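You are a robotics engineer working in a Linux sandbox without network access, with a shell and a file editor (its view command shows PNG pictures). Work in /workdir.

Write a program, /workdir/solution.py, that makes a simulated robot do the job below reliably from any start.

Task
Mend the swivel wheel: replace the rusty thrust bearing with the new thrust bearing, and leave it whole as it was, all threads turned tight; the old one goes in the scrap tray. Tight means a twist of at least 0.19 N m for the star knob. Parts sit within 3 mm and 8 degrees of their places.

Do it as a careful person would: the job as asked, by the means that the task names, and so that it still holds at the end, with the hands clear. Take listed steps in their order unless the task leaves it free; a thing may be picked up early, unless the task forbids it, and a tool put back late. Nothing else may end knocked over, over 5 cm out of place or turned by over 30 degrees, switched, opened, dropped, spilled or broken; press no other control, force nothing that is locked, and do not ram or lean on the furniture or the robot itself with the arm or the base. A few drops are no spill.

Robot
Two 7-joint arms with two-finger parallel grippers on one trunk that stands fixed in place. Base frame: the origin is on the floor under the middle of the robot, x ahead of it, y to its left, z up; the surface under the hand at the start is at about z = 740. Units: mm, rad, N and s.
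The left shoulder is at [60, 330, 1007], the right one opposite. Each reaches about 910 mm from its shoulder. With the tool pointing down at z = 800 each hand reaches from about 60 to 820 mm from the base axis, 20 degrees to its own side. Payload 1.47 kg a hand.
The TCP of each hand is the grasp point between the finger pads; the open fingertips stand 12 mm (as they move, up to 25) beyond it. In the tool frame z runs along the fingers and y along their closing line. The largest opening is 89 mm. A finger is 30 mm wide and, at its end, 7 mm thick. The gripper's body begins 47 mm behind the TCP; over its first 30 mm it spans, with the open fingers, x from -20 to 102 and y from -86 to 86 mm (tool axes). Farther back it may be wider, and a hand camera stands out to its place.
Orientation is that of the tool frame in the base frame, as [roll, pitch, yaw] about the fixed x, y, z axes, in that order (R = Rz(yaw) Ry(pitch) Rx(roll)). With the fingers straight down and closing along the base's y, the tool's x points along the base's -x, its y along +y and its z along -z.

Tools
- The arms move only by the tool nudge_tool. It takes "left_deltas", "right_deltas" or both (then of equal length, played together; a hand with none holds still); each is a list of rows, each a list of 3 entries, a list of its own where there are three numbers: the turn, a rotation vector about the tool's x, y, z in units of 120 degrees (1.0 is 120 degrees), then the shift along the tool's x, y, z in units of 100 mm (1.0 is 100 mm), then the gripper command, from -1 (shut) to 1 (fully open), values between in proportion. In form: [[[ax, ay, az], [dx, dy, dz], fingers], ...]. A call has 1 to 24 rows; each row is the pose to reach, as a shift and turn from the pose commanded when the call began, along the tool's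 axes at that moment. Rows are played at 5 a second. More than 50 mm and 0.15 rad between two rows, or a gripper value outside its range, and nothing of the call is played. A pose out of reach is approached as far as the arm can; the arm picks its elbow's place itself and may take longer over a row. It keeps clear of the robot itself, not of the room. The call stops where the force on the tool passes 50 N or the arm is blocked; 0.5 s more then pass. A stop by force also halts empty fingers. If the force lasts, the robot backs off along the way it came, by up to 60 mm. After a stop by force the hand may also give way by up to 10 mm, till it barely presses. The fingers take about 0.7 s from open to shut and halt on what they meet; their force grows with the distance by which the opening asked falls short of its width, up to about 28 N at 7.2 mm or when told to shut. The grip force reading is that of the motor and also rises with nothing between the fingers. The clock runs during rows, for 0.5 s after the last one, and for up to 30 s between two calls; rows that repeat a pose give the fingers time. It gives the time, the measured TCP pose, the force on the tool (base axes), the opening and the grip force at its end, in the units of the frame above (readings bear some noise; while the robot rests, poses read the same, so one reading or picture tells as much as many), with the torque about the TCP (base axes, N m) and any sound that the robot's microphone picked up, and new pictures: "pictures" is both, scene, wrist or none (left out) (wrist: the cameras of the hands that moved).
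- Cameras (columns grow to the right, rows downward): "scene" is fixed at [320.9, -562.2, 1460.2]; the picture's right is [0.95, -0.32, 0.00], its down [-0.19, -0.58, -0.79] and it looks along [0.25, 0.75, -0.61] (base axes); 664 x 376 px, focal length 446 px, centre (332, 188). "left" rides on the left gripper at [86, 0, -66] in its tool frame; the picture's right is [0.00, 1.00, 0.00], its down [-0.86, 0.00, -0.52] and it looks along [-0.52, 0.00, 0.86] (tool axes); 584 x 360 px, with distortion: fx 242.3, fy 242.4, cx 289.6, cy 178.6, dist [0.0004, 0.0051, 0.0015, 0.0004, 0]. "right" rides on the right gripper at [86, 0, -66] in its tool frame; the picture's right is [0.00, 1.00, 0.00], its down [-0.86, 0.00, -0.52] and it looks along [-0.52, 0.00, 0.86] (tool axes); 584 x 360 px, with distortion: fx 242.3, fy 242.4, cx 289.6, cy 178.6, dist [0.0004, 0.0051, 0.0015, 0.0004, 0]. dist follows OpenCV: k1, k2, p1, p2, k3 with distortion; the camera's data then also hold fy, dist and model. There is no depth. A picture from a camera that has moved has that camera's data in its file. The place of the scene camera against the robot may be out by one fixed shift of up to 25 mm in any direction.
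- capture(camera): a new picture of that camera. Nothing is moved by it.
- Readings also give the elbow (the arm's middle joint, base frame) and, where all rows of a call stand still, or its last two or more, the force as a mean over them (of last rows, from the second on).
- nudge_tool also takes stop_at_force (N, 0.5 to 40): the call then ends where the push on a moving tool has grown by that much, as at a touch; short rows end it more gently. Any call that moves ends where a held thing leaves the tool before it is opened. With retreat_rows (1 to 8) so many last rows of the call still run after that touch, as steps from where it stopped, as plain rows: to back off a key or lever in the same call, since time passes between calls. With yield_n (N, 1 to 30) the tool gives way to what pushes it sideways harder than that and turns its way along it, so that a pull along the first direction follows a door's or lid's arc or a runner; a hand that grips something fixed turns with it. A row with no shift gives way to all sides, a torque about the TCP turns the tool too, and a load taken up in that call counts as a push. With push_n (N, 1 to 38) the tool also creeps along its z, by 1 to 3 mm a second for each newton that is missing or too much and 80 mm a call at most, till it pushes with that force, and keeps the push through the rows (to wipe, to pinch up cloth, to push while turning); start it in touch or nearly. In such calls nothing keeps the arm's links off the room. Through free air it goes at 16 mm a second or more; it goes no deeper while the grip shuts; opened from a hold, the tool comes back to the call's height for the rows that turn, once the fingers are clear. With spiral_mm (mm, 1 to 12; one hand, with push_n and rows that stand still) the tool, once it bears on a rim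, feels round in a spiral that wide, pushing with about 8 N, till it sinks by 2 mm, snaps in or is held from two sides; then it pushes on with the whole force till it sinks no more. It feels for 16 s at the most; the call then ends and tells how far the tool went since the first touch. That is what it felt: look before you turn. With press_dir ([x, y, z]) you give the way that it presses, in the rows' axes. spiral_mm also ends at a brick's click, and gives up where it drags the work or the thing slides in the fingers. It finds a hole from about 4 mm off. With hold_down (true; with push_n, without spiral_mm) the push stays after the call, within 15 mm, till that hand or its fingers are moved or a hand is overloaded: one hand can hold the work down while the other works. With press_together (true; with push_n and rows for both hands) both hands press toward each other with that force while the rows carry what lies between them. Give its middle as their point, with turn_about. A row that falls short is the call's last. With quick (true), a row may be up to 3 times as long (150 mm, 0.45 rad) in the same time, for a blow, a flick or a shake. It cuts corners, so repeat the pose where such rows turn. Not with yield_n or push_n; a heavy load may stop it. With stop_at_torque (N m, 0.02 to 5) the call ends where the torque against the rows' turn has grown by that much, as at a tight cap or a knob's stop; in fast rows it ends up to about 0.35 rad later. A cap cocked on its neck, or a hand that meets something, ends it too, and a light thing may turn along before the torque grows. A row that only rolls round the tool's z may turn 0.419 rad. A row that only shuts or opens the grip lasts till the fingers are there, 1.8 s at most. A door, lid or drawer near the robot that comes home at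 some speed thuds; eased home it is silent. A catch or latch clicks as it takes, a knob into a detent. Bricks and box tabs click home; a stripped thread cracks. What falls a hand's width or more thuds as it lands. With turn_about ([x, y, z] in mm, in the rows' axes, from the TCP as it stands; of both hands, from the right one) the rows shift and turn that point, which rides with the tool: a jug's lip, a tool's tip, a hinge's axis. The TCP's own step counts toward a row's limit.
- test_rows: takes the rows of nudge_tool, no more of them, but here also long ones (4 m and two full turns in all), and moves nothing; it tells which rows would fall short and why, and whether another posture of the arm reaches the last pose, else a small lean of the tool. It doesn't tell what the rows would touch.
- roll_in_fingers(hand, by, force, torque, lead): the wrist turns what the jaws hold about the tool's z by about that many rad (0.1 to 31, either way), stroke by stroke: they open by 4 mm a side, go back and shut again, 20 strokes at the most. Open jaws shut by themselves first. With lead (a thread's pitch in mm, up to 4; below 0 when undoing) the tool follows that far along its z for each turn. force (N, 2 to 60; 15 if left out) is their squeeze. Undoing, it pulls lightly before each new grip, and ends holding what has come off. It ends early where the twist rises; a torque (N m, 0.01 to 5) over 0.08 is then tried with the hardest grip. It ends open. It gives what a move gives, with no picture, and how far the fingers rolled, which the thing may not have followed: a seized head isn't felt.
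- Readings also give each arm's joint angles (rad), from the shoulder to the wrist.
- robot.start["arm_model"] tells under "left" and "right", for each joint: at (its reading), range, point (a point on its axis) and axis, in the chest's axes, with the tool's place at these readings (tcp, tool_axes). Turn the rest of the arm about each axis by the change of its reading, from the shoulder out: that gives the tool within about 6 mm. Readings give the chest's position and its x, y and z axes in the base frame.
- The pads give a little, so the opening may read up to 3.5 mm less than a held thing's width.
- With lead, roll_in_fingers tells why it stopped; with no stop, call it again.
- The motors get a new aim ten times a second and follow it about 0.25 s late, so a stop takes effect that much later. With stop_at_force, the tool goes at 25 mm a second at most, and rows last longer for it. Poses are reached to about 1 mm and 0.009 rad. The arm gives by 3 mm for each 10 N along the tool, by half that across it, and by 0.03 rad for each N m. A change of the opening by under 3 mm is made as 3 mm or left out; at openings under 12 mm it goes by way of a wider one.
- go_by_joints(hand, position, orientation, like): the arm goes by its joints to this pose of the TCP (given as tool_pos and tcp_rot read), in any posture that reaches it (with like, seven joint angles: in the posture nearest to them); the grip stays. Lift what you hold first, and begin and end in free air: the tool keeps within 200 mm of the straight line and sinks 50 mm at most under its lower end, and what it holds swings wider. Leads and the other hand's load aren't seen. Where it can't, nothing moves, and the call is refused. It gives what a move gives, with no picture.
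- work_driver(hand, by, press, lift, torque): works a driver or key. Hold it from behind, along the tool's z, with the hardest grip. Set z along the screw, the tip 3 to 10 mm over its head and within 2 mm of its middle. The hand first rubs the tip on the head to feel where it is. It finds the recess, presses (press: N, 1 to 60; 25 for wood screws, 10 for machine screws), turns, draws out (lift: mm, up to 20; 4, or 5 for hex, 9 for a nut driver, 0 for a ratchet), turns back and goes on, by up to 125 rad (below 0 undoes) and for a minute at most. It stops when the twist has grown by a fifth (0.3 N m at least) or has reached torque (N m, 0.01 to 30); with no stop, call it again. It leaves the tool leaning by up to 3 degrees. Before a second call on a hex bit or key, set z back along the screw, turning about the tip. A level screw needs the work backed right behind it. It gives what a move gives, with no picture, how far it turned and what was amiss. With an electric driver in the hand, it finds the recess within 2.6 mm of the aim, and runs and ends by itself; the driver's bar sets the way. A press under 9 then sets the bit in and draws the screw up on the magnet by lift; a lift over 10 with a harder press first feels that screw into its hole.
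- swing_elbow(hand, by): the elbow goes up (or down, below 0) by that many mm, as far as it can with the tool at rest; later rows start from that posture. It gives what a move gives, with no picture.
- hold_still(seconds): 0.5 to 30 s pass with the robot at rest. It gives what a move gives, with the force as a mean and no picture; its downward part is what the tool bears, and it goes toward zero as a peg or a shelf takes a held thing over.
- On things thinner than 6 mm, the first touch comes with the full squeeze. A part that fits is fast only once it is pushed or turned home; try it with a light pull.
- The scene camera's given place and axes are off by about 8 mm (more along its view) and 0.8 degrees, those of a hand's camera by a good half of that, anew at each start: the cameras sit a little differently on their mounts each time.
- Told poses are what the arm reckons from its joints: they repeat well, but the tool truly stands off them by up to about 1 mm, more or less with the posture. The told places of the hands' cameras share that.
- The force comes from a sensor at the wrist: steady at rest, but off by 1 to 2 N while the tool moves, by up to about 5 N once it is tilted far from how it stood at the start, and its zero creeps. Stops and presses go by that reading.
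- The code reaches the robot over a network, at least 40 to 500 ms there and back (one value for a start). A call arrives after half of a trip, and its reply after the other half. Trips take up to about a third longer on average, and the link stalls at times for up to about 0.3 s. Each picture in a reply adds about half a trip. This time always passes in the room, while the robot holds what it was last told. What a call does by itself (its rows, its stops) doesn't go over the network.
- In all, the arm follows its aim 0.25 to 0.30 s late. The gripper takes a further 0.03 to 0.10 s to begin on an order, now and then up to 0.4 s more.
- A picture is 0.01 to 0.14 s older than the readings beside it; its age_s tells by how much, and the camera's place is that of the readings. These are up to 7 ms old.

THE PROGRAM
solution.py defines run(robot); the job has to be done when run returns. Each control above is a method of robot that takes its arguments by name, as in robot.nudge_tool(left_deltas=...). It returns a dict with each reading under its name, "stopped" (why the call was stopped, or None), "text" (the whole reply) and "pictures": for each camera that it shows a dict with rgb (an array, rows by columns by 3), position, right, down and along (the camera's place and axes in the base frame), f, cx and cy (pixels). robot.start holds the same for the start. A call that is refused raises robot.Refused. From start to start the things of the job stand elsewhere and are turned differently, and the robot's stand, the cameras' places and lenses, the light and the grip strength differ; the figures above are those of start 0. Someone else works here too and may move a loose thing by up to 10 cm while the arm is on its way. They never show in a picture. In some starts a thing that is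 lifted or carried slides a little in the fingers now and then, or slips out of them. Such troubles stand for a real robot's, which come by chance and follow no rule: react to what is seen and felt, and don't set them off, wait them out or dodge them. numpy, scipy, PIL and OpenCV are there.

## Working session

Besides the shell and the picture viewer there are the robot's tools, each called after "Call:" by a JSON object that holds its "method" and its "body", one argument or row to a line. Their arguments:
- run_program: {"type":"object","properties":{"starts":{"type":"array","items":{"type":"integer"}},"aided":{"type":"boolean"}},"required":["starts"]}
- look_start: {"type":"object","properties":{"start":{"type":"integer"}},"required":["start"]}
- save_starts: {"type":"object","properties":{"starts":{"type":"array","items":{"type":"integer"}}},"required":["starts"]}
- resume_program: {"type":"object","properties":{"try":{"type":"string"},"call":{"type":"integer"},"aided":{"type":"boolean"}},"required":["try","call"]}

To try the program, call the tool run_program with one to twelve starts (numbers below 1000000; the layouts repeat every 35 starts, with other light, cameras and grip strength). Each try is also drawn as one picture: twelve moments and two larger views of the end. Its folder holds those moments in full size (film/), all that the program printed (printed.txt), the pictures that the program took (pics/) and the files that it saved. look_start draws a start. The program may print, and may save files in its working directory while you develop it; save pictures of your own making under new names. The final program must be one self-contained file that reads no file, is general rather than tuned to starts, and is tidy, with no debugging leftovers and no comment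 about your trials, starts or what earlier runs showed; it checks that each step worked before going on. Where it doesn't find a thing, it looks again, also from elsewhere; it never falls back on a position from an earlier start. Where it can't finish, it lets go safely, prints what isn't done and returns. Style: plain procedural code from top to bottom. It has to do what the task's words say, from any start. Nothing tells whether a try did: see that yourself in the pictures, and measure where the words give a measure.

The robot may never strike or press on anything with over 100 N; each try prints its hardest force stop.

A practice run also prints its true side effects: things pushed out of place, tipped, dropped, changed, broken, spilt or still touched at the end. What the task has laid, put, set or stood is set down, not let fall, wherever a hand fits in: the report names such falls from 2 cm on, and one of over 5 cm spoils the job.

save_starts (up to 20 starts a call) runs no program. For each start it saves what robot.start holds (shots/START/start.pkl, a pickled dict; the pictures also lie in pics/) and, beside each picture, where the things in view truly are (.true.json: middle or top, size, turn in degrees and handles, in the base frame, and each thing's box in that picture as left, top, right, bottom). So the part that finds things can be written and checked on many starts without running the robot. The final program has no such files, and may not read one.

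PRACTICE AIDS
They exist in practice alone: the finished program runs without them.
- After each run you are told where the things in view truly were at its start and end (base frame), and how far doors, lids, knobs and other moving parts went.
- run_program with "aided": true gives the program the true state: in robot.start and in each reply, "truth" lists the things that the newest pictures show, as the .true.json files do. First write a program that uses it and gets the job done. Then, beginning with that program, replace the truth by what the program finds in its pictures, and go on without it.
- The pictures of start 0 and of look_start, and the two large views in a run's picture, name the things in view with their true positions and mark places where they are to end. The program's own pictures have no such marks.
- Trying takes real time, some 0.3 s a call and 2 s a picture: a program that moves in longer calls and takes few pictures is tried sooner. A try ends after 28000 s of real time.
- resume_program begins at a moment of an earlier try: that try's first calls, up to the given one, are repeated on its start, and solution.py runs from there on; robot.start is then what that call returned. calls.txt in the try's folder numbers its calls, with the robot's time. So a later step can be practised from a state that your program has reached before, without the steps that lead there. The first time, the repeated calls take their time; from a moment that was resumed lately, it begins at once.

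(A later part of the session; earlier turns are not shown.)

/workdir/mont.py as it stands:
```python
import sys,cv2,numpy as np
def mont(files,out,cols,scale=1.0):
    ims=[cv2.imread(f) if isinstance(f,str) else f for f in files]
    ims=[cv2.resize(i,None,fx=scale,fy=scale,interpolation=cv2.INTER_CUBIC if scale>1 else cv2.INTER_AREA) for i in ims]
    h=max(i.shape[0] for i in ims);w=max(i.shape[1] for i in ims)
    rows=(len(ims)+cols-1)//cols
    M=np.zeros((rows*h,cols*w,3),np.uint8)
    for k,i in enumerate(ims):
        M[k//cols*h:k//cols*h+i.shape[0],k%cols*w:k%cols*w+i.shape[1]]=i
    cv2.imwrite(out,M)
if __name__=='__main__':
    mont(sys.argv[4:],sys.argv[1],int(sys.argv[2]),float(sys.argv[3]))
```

View /workdir/v/a.png

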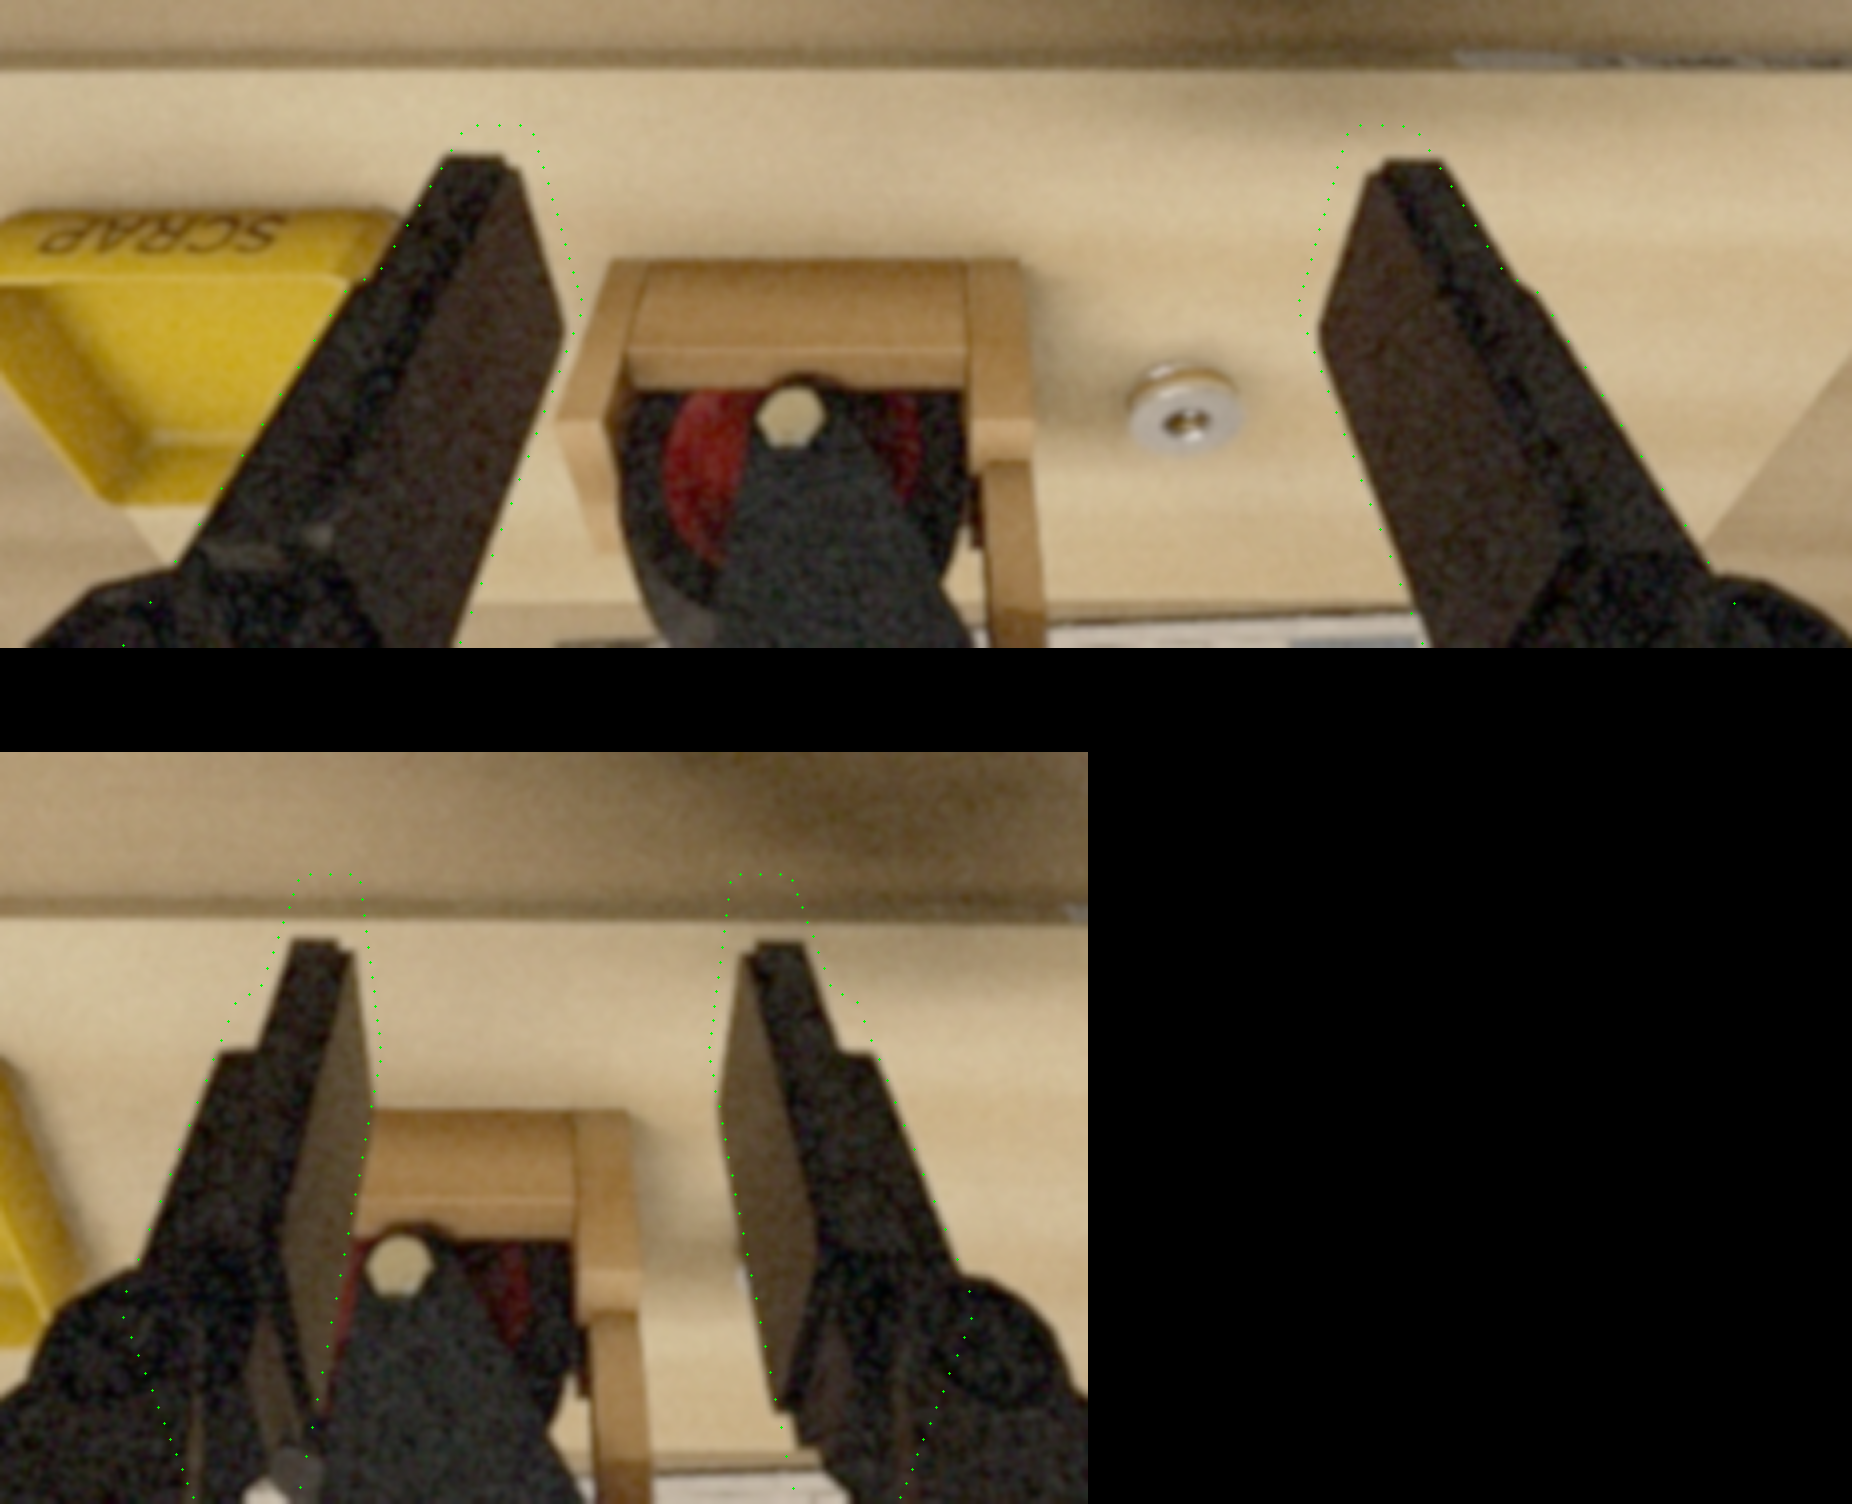

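```bash
cd /workdir && ls && cat vis.py && cat dev.py && cat t1.py
```

```text
dev.py
e1.py
e2.py
e3.py
e4.py
e5.py
e6.py
e7.py
last.sh
lib0.py
mont.py
pics
runs
shots
solution.py
start0
summ.py
t1.py
v
vis.py
import cv2
import numpy as np
from scipy.spatial.transform import Rotation

UP = np.array([0.0, 0.0, 1.0])


def unit(v):
    return v / np.maximum(np.linalg.norm(v, axis=-1, keepdims=True), 1e-9)


def turn(axis, angle):
    return Rotation.from_rotvec(np.asarray(axis, float) * angle).as_matrix()


# ---------------------------------------------------------------- shapes


def solid_edges(levels, closed, smooth):
    """Sample the edges of a solid given as a pile of outlines (levels x corners x 3)."""
    ahead = np.roll(levels, -1, axis=1)
    normals = unit(np.cross(ahead - levels + np.roll(ahead - levels, -1, axis=0),
                            np.roll(levels + ahead, -1, axis=0) - levels - ahead))
    above, below = normals.copy(), np.roll(normals, 1, axis=0)
    if not closed:
        above[-1], below[0] = UP, -UP
    lines = [(levels[i, j], ahead[i, j], above[i, j], below[i, j], True)
             for i in range(len(levels)) for j in range(levels.shape[1])]
    lines += [(levels[i, j], levels[i + 1, j], normals[i, j], normals[i, j - 1], not smooth)
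              for i in range(len(levels) - 1) for j in range(levels.shape[1])]
    samples = []
    for a, b, left, right, sharp in lines:
        count = max(1, int(round(np.linalg.norm(b - a) / 2.5)))
        for share in (np.arange(count) + 0.5) / count:
            samples.append([*(a + share * (b - a)), *unit(b - a), *left, *right, sharp and left @ right < 0.5])
    return np.array(samples)


def round_solid(profile, hole=0.0, lobes=0.0):
    """A solid of revolution from (radius, height) pairs; lobes gives it five bulges."""
    count = 60 if lobes else 40
    angles = np.arange(count) * 2 * np.pi / count
    rings = list(profile) + ([(hole, profile[-1][1]), (hole, profile[0][1])] if hole else [])
    levels = []
    for radius, height in rings:
        reach = radius + lobes * np.cos(5 * angles)
        levels.append(np.stack([reach * np.cos(angles), reach * np.sin(angles), np.full(count, height)], 1))
    levels = np.array(levels)
    return {"corners": levels[:len(profile)].reshape(-1, 3), "edges": solid_edges(levels, bool(hole), True),
            "profile": np.array(profile), "hole": hole, "lobes": lobes}


def box_solid(xs, ys, zs):
    (x0, x1), (y0, y1) = sorted(xs), sorted(ys)
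    levels = np.array([[(x0, y0, z), (x1, y0, z), (x1, y1, z), (x0, y1, z)] for z in sorted(zs)], float)
    return {"corners": levels.reshape(-1, 3), "edges": solid_edges(levels, False, False)}


def inside(solids, points, margin):
    """Which points lie deeper than margin in any of the solids."""
    hit = np.zeros(points.shape[:-1], bool)
    x, y, z = points[..., 0], points[..., 1], points[..., 2]
    for solid in solids:
        low, high = solid["corners"].min(0) + margin, solid["corners"].max(0) - margin
        within = (z > low[2]) & (z < high[2])
        if "profile" in solid:
            radius = np.hypot(x, y)
            reach = np.interp(z, solid["profile"][:, 1], solid["profile"][:, 0]) - margin
            if solid["lobes"]:
                reach = reach + solid["lobes"] * np.cos(5 * np.arctan2(y, x))
            hit |= within & (radius < reach) & (radius > (solid["hole"] + margin if solid["hole"] else -1))
        else:
            hit |= within & (x > low[0]) & (x < high[0]) & (y > low[1]) & (y < high[1])
    return hit


def shape(solids, colour, creases=False):
    """Join solids to one shape; creases says that its inner edges show in a picture."""
    edges = [solid["edges"][~inside([other for other in solids if other is not solid], solid["edges"][:, :3], -0.1)]
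             for solid in solids]
    return {"solids": solids, "edges": np.vstack(edges), "colour": colour, "creases": creases,
            "corners": np.vstack([solid["corners"] for solid in solids])}


def tip_reach(opening):
    """How far the fingertips stand beyond the TCP."""
    return float(np.interp(opening, [0, 27, 36, 45, 53, 67, 89], [24.5, 24.8, 24.3, 23.6, 22.4, 19.4, 12.2]))


# ---------------------------------------------------------------- pictures


def step_up(values, low, high):
    return np.clip((values - low) / (high - low), 0, 1).astype(np.float32)


def make_view(picture, axes, place):
    """A picture with its camera pose and its colour classes, judged against the wood in it."""
    rgb = cv2.GaussianBlur(picture["rgb"].astype(np.float32), (0, 0), 0.7)
    logs = np.log(cv2.GaussianBlur(rgb, (0, 0), 0.7) + 6)
    light, cool, red = logs.mean(2), logs[..., 2] - logs[..., 0], logs[..., 0] - logs[..., 1]
    wood = (cool < -0.3) & (cool > -1.1) & (light > np.log(50))
    if wood.mean() < 0.05:
        wood = light > np.median(light)
    light, cool, red = (m - np.median(m[wood]) for m in (light, cool, red))
    blue = step_up(cool, 0.95, 1.25)
    dark = step_up(-light, 0.7, 1.1) * step_up(cool, 0.1, 0.3) * (1 - blue)
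    colours = {"blue": blue, "dark": dark,
               "grey": step_up(cool, 0.18, 0.33) * (1 - blue) * step_up(light, -1.3, -0.9),
               "rust": step_up(red, 0.3, 0.5),
               "yellow": step_up(-cool - red, 0.55, 0.9) * step_up(-red, -0.4, -0.25)}
    return {"rgb": rgb, "colours": colours, "axes": axes, "place": place,
            "focal": np.array([picture["f"], picture.get("fy", picture["f"])]),
            "centre": np.array([picture["cx"], picture["cy"]]) - 0.5,
            "dist": np.array(picture.get("dist", np.zeros(5)), float),
            "free": np.ones(rgb.shape[:2], np.float32)}


def project(view, points):
    local = (points - view["place"]) @ view["axes"]
    depth = np.maximum(local[..., 2], 1.0)
    x, y = np.clip(local[..., 0] / depth, -3, 3), np.clip(local[..., 1] / depth, -3, 3)
    k1, k2, p1, p2, k3 = view["dist"]
    r2 = x * x + y * y
    radial = 1 + r2 * (k1 + r2 * (k2 + r2 * k3))
    bent = np.stack([x * radial + 2 * p1 * x * y + p2 * (r2 + 2 * x * x),
                     y * radial + p1 * (r2 + 2 * y * y) + 2 * p2 * x * y], -1)
    return bent * view["focal"] + view["centre"]


def on_level(view, pixels, height):
    """Where the lines of sight through these pixels meet a level plane."""
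    flat = (np.asarray(pixels, float).reshape(-1, 1, 2) - view["centre"]) / view["focal"]
    flat = cv2.undistortPoints(flat, np.eye(3), view["dist"]).reshape(-1, 2)
    rays = np.c_[flat, np.ones(len(flat))] @ view["axes"].T
    return view["place"] + rays * ((height - view["place"][2]) / np.minimum(rays[:, 2:], -1e-3))


def sample(image, pixels, outside=0.0):
    grid = np.ascontiguousarray(pixels.reshape(len(pixels), -1, 2), np.float32)
    values = cv2.remap(image, grid, None, cv2.INTER_LINEAR, borderMode=cv2.BORDER_CONSTANT, borderValue=outside)
    return values.reshape(pixels.shape[:-1] + image.shape[2:])


def silhouette(view, solids, rotation, origin):
    mask = np.zeros(view["free"].shape, np.uint8)
    for solid in solids:
        pixels = project(view, solid["corners"] @ rotation.T + origin)
        cv2.fillConvexPoly(mask, cv2.convexHull(np.round(pixels * 8).astype(np.int32)), 1, shift=3)
    return mask


def visible_edges(view, model, rotation, origin):
    """The model's edge points that the camera sees, with their pixels and outward normals."""
    eye = (view["place"] - origin) @ rotation
    edges = model["edges"]
    sight = unit(eye - edges[:, :3])
    left, right = (edges[:, 6:9] * sight).sum(1) > 0, (edges[:, 9:12] * sight).sum(1) > 0
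    keep = (left != right) | (left & right & (edges[:, 12] > 0) & model["creases"])
    edges, sight = edges[keep], sight[keep]
    steps = np.arange(1.0, 70.0, 2.0)
    if not model["creases"]:
        steps = np.r_[steps, -steps]
    edges = edges[~inside(model["solids"], edges[:, None, :3] + steps[:, None] * sight[:, None], 0.3).any(1)]
    points = edges[:, :3] @ rotation.T + origin
    pixels = project(view, points)
    along = project(view, points + edges[:, 3:6] @ rotation.T) - pixels
    normals = unit(along)[:, ::-1] * [1, -1]
    outward = project(view, points + (edges[:, 6:9] + edges[:, 9:12]) @ rotation.T) - pixels
    normals *= np.where((normals * outward).sum(1) < 0, -1, 1)[:, None]
    keep = sample(view["free"], pixels) > 0.99 if len(pixels) else np.zeros(0, bool)
    return points[keep], pixels[keep], normals[keep]


def find_edges(view, model, pixels, normals, span):
    """Look along each normal for the picture's edge: its offset in pixels, and how clear it is."""
    offsets = np.arange(-span - 1.0, span + 1.01, 0.5)
    line = pixels[:, None] + offsets[:, None] * normals[:, None]
    side = normals[:, None, ::-1] * [1, -1]
    tone = (sample(view["rgb"], line) + sample(view["rgb"], line + side) + sample(view["rgb"], line - side)) / 3
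    slope = np.linalg.norm(tone[:, 2:] - tone[:, :-2], axis=2) / (tone.mean(axis=(1, 2))[:, None] + 25)
    line, offsets = line[:, 1:-1], offsets[1:-1]
    worth = slope * np.exp(-0.5 * (offsets / span) ** 2)
    if not model["creases"]:
        colour = view["colours"][model["colour"]]
        worth *= np.clip(sample(colour, line - 2.5 * normals[:, None]) - sample(colour, line + 2.5 * normals[:, None]), 0, 0.5) * 2
    worth = worth[:, 1:-1] * (slope[:, 1:-1] >= slope[:, :-2]) * (slope[:, 1:-1] >= slope[:, 2:])
    rows, best = np.arange(len(pixels)), worth.argmax(1) + 1
    before, peak, after = slope[rows, best - 1], slope[rows, best], slope[rows, best + 1]
    shift = np.clip(0.5 * (before - after) / np.minimum(before - 2 * peak + after, -1e-6), -0.5, 0.5)
    return offsets[best] + 0.5 * shift, step_up(worth.max(1), 0.02, 0.12)


def fit(views, model, rotation, origin, freedom, spans=(6, 4, 3, 2, 2), pivot=None):
    """Move a model till its edges lie on the pictures' edges.

    freedom holds one column for each way it may move: a shift (mm) and a turn (rad) of the size expected.
    Returns the pose and the share of its edges that were found.
    """
    moved, share = np.zeros(freedom.shape[1]), 0.0
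    for span in spans:
        about = origin if pivot is None else pivot
        slopes, gaps, weights = [], [], []
        for view in views:
            points, pixels, normals = visible_edges(view, model, rotation, origin)
            if len(points) < 8:
                continue
            gap, weight = find_edges(view, model, pixels, normals, span)
            pull = np.stack([((project(view, points + 0.1 * axis) - pixels) * normals).sum(1) / 0.1 for axis in np.eye(3)], 1)
            slopes.append(np.c_[pull, np.cross(points - about, pull)] @ freedom)
            gaps.append(gap)
            weights.append(weight)
        if not slopes:
            return rotation, origin, 0.0
        slopes, gaps, weights = np.vstack(slopes), np.concatenate(gaps), np.concatenate(weights)
        change = np.zeros(len(moved))
        for scale in np.geomspace(span, max(0.5, span / 4), 5):
            robust = weights / (1 + ((gaps - slopes @ change) / scale) ** 2) ** 2
            change = np.linalg.solve((slopes.T * robust) @ slopes + np.eye(len(moved)), slopes.T @ (robust * gaps) - moved)
        moved += change
        twist = freedom @ change
        spin = turn(twist[3:], 1.0)
        rotation, origin = spin @ rotation, about + spin @ (origin - about) + twist[:3]
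        share = float(np.mean(weights * np.exp(-0.5 * (gaps - slopes @ change) ** 2 / 0.8 ** 2)))
    return rotation, origin, share


def ways(shifts, turns, axes=np.eye(3)):
    """Freedom for fit: shifts along and turns about the given axes."""
    return np.kron(np.eye(2), axes) * np.r_[shifts, turns]
from vis import *
import pickle,json
np.set_printoptions(precision=2,suppress=True,linewidth=200)
MP=np.array([86.,0,-66]); MR=np.array([[0,1,0],[-0.8558,0,-0.5173],[-0.5173,0,0.8558]]).T
MR=Rotation.from_matrix(MR).as_matrix()
def cam(c): return Rotation.from_matrix(np.array([c['right'],c['down'],c['along']]).T).as_matrix(),np.array(c['position'],float)
def toolof(c):
    C,p=cam(c); R=C@MR.T; return R,p-R@MP
def loadpic(f):
    c=json.load(open(f+'.json')); c['rgb']=cv2.imread(f+'.png')[...,::-1].copy(); return c
def draw(view,items,k=4,pad=15,gamma=0.7,size=None):
    px=[visible_edges(view,m,R,t)[1] for m,R,t in items]
    a=np.vstack(px+[project(view,t[None]) for m,R,t in items])
    H,W=view['free'].shape
    x0,y0=np.clip(a.min(0)-pad,0,[W-20,H-20]).astype(int); x1,y1=np.clip(a.max(0)+pad,[x0+10,y0+10],[W,H]).astype(int)
    if size: k=size/max(x1-x0,y1-y0)
    im=(255*(view['rgb'][y0:y1,x0:x1,::-1]/255)**gamma).astype(np.uint8)
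    im=cv2.resize(im,None,fx=k,fy=k,interpolation=cv2.INTER_CUBIC)
    for p in px:
        for u,v in p: cv2.circle(im,(int((u-x0+.5)*k),int((v-y0+.5)*k)),1,(0,255,0),-1)
    return im
from mont import mont
from dev import *
def fingers(w,hw=15,t1=7,t2=9,l1=20,l=52,dz=0,dy=0):
    z=tip_reach(w)+dz; S=[]
    for s in (-1,1):
        y=w/2+dy
        S+=[box_solid((-hw,hw),(s*y,s*(y+t1)),(z-l1,z)),box_solid((-hw,hw),(s*y,s*(y+t2)),(z-l,z-l1))]
    return shape(S,'dark')
if __name__=='__main__':
  L=pickle.load(open('runs/010_start2/log.pkl','rb'))
  ims=[]
  for r,w in ((L[10],88.7),(L[12],44)):
    c=r['pictures']['left']; v=make_view(c,MR,MP); m=fingers(w)
    R,t,s=fit([v],m,np.eye(3),np.zeros(3),ways([3]*3,[.005]*3),(14,10,6,4,3,2,2),MP)
    print(t,np.degrees(Rotation.from_matrix(R).as_rotvec()),s)
    ims.append(draw(v,[(m,R,t)],4,30,0.5))
  mont(ims,'v/a.png',1)
```

```bash
cd /workdir && cat lib0.py && cat e7.py && ls runs && cat mont.py last.sh
```

```text
import numpy as np, cv2, pickle
from scipy.spatial.transform import Rotation as Rot
def pose(r,h):
    return np.array(r[h+'_tool_pos'],float), Rot.from_euler('xyz',r[h+'_tcp_rot']).as_matrix()
def down(yaw=0.0,lean=0.0):
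    return Rot.from_euler('z',yaw).as_matrix()@Rot.from_euler('y',-lean).as_matrix()@np.diag([-1.,1,-1])
class S: pass
def init(robot):
    S.robot=robot; S.r=robot.start; S.g={'left':1.0,'right':1.0}; S.n=0
def go(h,p,R=None,g=None,step=40,pic=None,hold=0,**kw):
    p0,R0=pose(S.r,h)
    if R is None: R=R0
    if g is not None: S.g[h]=g
    d=R0.T@(np.array(p,float)-p0); w=Rot.from_matrix(R0.T@R).as_rotvec()
    n=int(max(1,np.ceil(np.linalg.norm(d)/step),np.ceil(np.linalg.norm(w)/0.14)))
    if n+hold>24:
        f=20/n
        go(h,p0+f*(np.array(p)-p0),R0@Rot.from_rotvec(w*f).as_matrix(),None,step,**kw)
        if S.r['stopped']: return S.r
        return go(h,p,R,None,step,pic,hold,**kw)
    rows=[[list(w*min(1,(i+1)/n)/np.radians(120)),list(d*min(1,(i+1)/n)/100),S.g[h]] for i in range(n+hold)]
    a={h+'_deltas':rows}
    if pic: a['pictures']=pic
    S.r=S.robot.nudge_tool(**a,**kw)
    if kw or S.r['stopped']: show(h)
    return S.r
def show(h):
    r=S.r
    print(r['time'],r[h+'_tool_pos'],r[h+'_tcp_rot'],'F',r[h+'_contact_force'],'T',r[h+'_wrist_torque'],'w',r[h+'_grip_width'],r[h+'_gripper_force'],(r['stopped'] or '')[:50])
def truth(r):
    return {t['name']:t for t in r['truth']}
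def tr(r=None,h='left',names=('knob','collar','bracket','rusty','new','fork')):
    if r is None: r=S.robot.capture(camera=h)
    if 'truth' in r:
        print('      ',' | '.join(f"{t['name'].split()[0]}-{t['name'].split()[-1]} {t['centre']} {t['yaw']} {t['tilt']}" for t in r['truth'] if 'centre' in t and any(n in t['name'] for n in names)).replace('.0',''))
def tail(r): return r['text'].split('chest axes')[1].split('\n',1)[-1].replace('\n',' ; ')
def grip(h,w,n=1):
    S.g[h]=float(np.clip(w/44.5-1,-1,1))
    S.r=S.robot.nudge_tool(**{h+'_deltas':[[[0,0,0],[0,0,0],S.g[h]]]*n}); show(h)
def run(robot):
    init(robot)
    T=truth(robot.start)
    c=np.array(T['star knob']['centre']); nb=np.array(T['new thrust bearing']['centre'])
    h='left' if c[1]>=0 else 'right'; s=1 if h=='left' else -1
    o='right' if h=='left' else 'left'
    go(o,[300,-s*400,1150],down(-s*0.6))
    log=[robot.start]
    def snap(p,R,g=None):
        go(h,p,R,g=g); r=robot.capture(camera=h); log.append(r)
    snap([c[0]-80,c[1],1040],down())
    snap([c[0]-30,c[1],1000],down())
    snap([c[0],c[1],985],down())
    snap([c[0]-10,c[1],985],down(s*0.8))
    snap([c[0],c[1],990],down(s*1.57))
    snap([c[0],c[1],990],down(s*3.1))
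    snap([c[0],c[1],990],down(s*4.6))
    go(h,[c[0]-30,c[1],1000],down(s*3)); go(h,[c[0]-80,c[1],1000],down(s*1.5)); go(h,[c[0]-100,c[1],1000],down())
    snap([c[0]-70,c[1],930],down(0,0.6))
    snap([c[0]-80,c[1]+s*50,900],down(0,0.7))
    go(h,[c[0]-180,c[1],950],down())
    for w in (89,60,44,30):
        snap([c[0]-200,c[1],900],down(),g=w/44.5-1)
    print(robot.test_rows(**{h+'_deltas':[[[0,0,0],[-1,0,0],1],[[0,0,0],[-6,0,0],1]]}))
    print(robot.test_rows(**{h+'_deltas':[[[0,0,0],[-1,0,0],1]]}))
    pickle.dump(log,open('log.pkl','wb'))
003_start0
004_start0
005_start0
006_start0
007_start0
008_start0
009_start0
010_start2
010_start23
010_start4
010_start6
import sys,cv2,numpy as np
def mont(files,out,cols,scale=1.0):
    ims=[cv2.imread(f) if isinstance(f,str) else f for f in files]
    ims=[cv2.resize(i,None,fx=scale,fy=scale,interpolation=cv2.INTER_CUBIC if scale>1 else cv2.INTER_AREA) for i in ims]
    h=max(i.shape[0] for i in ims);w=max(i.shape[1] for i in ims)
    rows=(len(ims)+cols-1)//cols
    M=np.zeros((rows*h,cols*w,3),np.uint8)
    for k,i in enumerate(ims):
        M[k//cols*h:k//cols*h+i.shape[0],k%cols*w:k%cols*w+i.shape[1]]=i
    cv2.imwrite(out,M)
if __name__=='__main__':
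    mont(sys.argv[4:],sys.argv[1],int(sys.argv[2]),float(sys.argv[3]))
d=$(ls -d runs/* | tail -1); echo $d; cut -c1-200 $d/printed.txt | sed -E 's/\[-?3\.1[0-9]*, -?0\.0[0-9]*, -?3\.1[0-9]*\] //; s/stopped in row [0-9]+ \([a-z]+ hand\): (.{0,16}).*/STOP \1/; s/swivel-//g; s/ T \[[^]]*\]/'"${2:-&}"'/' | head -${1:-80};  tail -1 $d/calls.txt
```

```bash
cd /workdir && ls runs/010_start2 runs/010_start2/pics | head -60; python3 - <<'E'
import pickle,cv2
from mont import mont
L=pickle.load(open('runs/010_start2/log.pkl','rb'))
ims=[r['pictures']['left']['rgb'][...,::-1].copy() for r in L[:12]]
mont(ims,'v/a.png',3)
E
```

```text
runs/010_start2:
calls.txt
film
film.png
log.pkl
pics
printed.txt
solution.py

runs/010_start2/pics:
000_left.json
000_left.png
000_right.json
000_right.png
000_scene.json
000_scene.png
003_left.json
003_left.png
006_left.json
006_left.png
008_left.json
008_left.png
010_left.json
010_left.png
013_left.json
013_left.png
015_left.json
015_left.png
018_left.json
018_left.png
024_left.json
024_left.png
027_left.json
027_left.png
031_left.json
031_left.png
033_left.json
033_left.png
035_left.json
035_left.png
038_left.json
038_left.png
```

View /workdir/v/a.png

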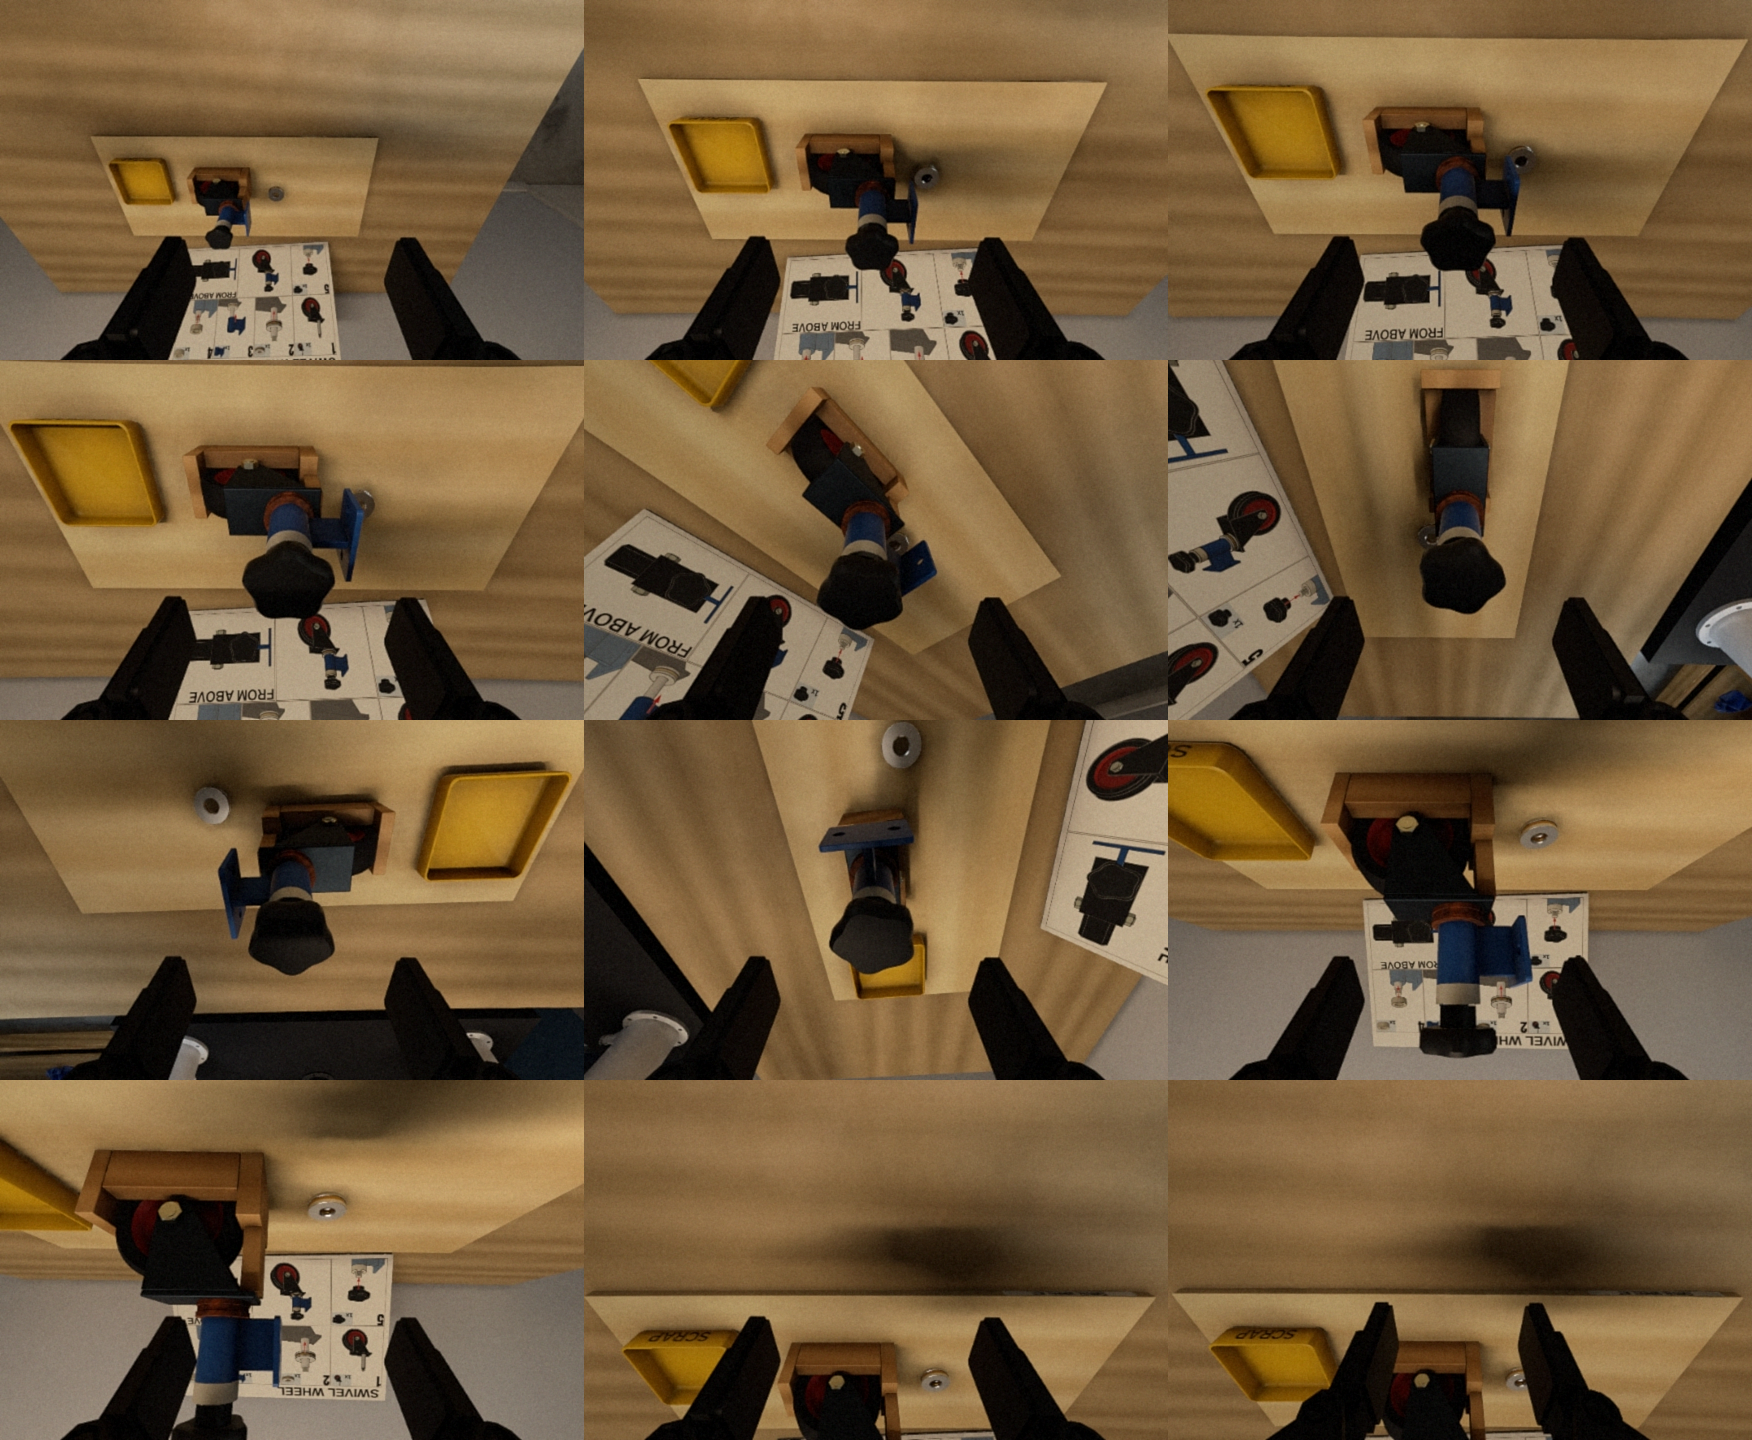

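```bash
cd /workdir && python3 - <<'E'
import pickle,cv2,json
from mont import mont
L=pickle.load(open('runs/010_start2/log.pkl','rb'))
print(json.dumps(json.load(open('shots/2/pics/000_left.true.json')))[:2500])
print([('truth' in r) for r in L])
import numpy as np
def crop(i,x0,y0,x1,y1,k=4):
    im=L[i]['pictures']['left']['rgb'][y0:y1,x0:x1,::-1]
    im=(255*(im/255.)**0.5).astype(np.uint8)
    return cv2.resize(im,None,fx=k,fy=k,interpolation=cv2.INTER_CUBIC)
mont([crop(3,220,110,390,280,5),crop(8,220,170,390,350,5),crop(7,220,90,390,260,5),crop(9,170,190,340,360,5)],'v/a.png',2)
E
```

```text
{"time_s": 0.0, "things": [{"name": "new thrust bearing", "centre": [613.0, 139.0, 758.0], "size": [40.0, 40.0, 12.0], "yaw": 131.0, "tilt": 0, "foot_top_z": [752.0, 764.0], "box": [268, 186, 284, 201]}, {"name": "swivel bracket", "centre": [575.0, 65.0, 898.0], "size": [59.0, 56.0, 42.0], "yaw": -90.0, "tilt": 0, "foot_top_z": [877.0, 919.0], "box": [217, 201, 251, 236]}, {"name": "height collar", "centre": [575.0, 50.0, 925.0], "size": [30.0, 30.0, 12.0], "yaw": -90.0, "tilt": 0, "foot_top_z": [919.0, 931.0], "box": [215, 220, 232, 231]}, {"name": "star knob", "centre": [575.0, 50.0, 945.0], "size": [46.0, 44.0, 26.0], "yaw": -90.0, "tilt": 0, "foot_top_z": [932.0, 958.0], "box": [204, 227, 234, 249]}, {"name": "rusty thrust bearing", "centre": [575.0, 50.0, 871.0], "size": [40.0, 40.0, 12.0], "yaw": -90.0, "tilt": 0, "foot_top_z": [865.0, 877.0], "box": [219, 201, 239, 214]}, {"name": "scrap", "top": [575.0, -175.0, 756.0], "size": [114.0, 114.0], "yaw": -90.0}, {"name": "swivel wheel fork", "centre": [575.0, 18.0, 848.0], "size": [116.0, 58.0, 192.0], "yaw": -90.0, "tilt": 0, "foot_top_z": [752.0, 944.0], "box": [194, 179, 243, 216]}, {"name": "scrap tray", "centre": [575.0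, -175.0, 766.0], "size": [120.0, 120.0, 28.0], "yaw": -90.0, "tilt": 0, "foot_top_z": [752.0, 780.0], "box": [108, 158, 176, 206]}]}
[True, True, True, True, True, True, True, True, True, True, True, True, True, True]
```

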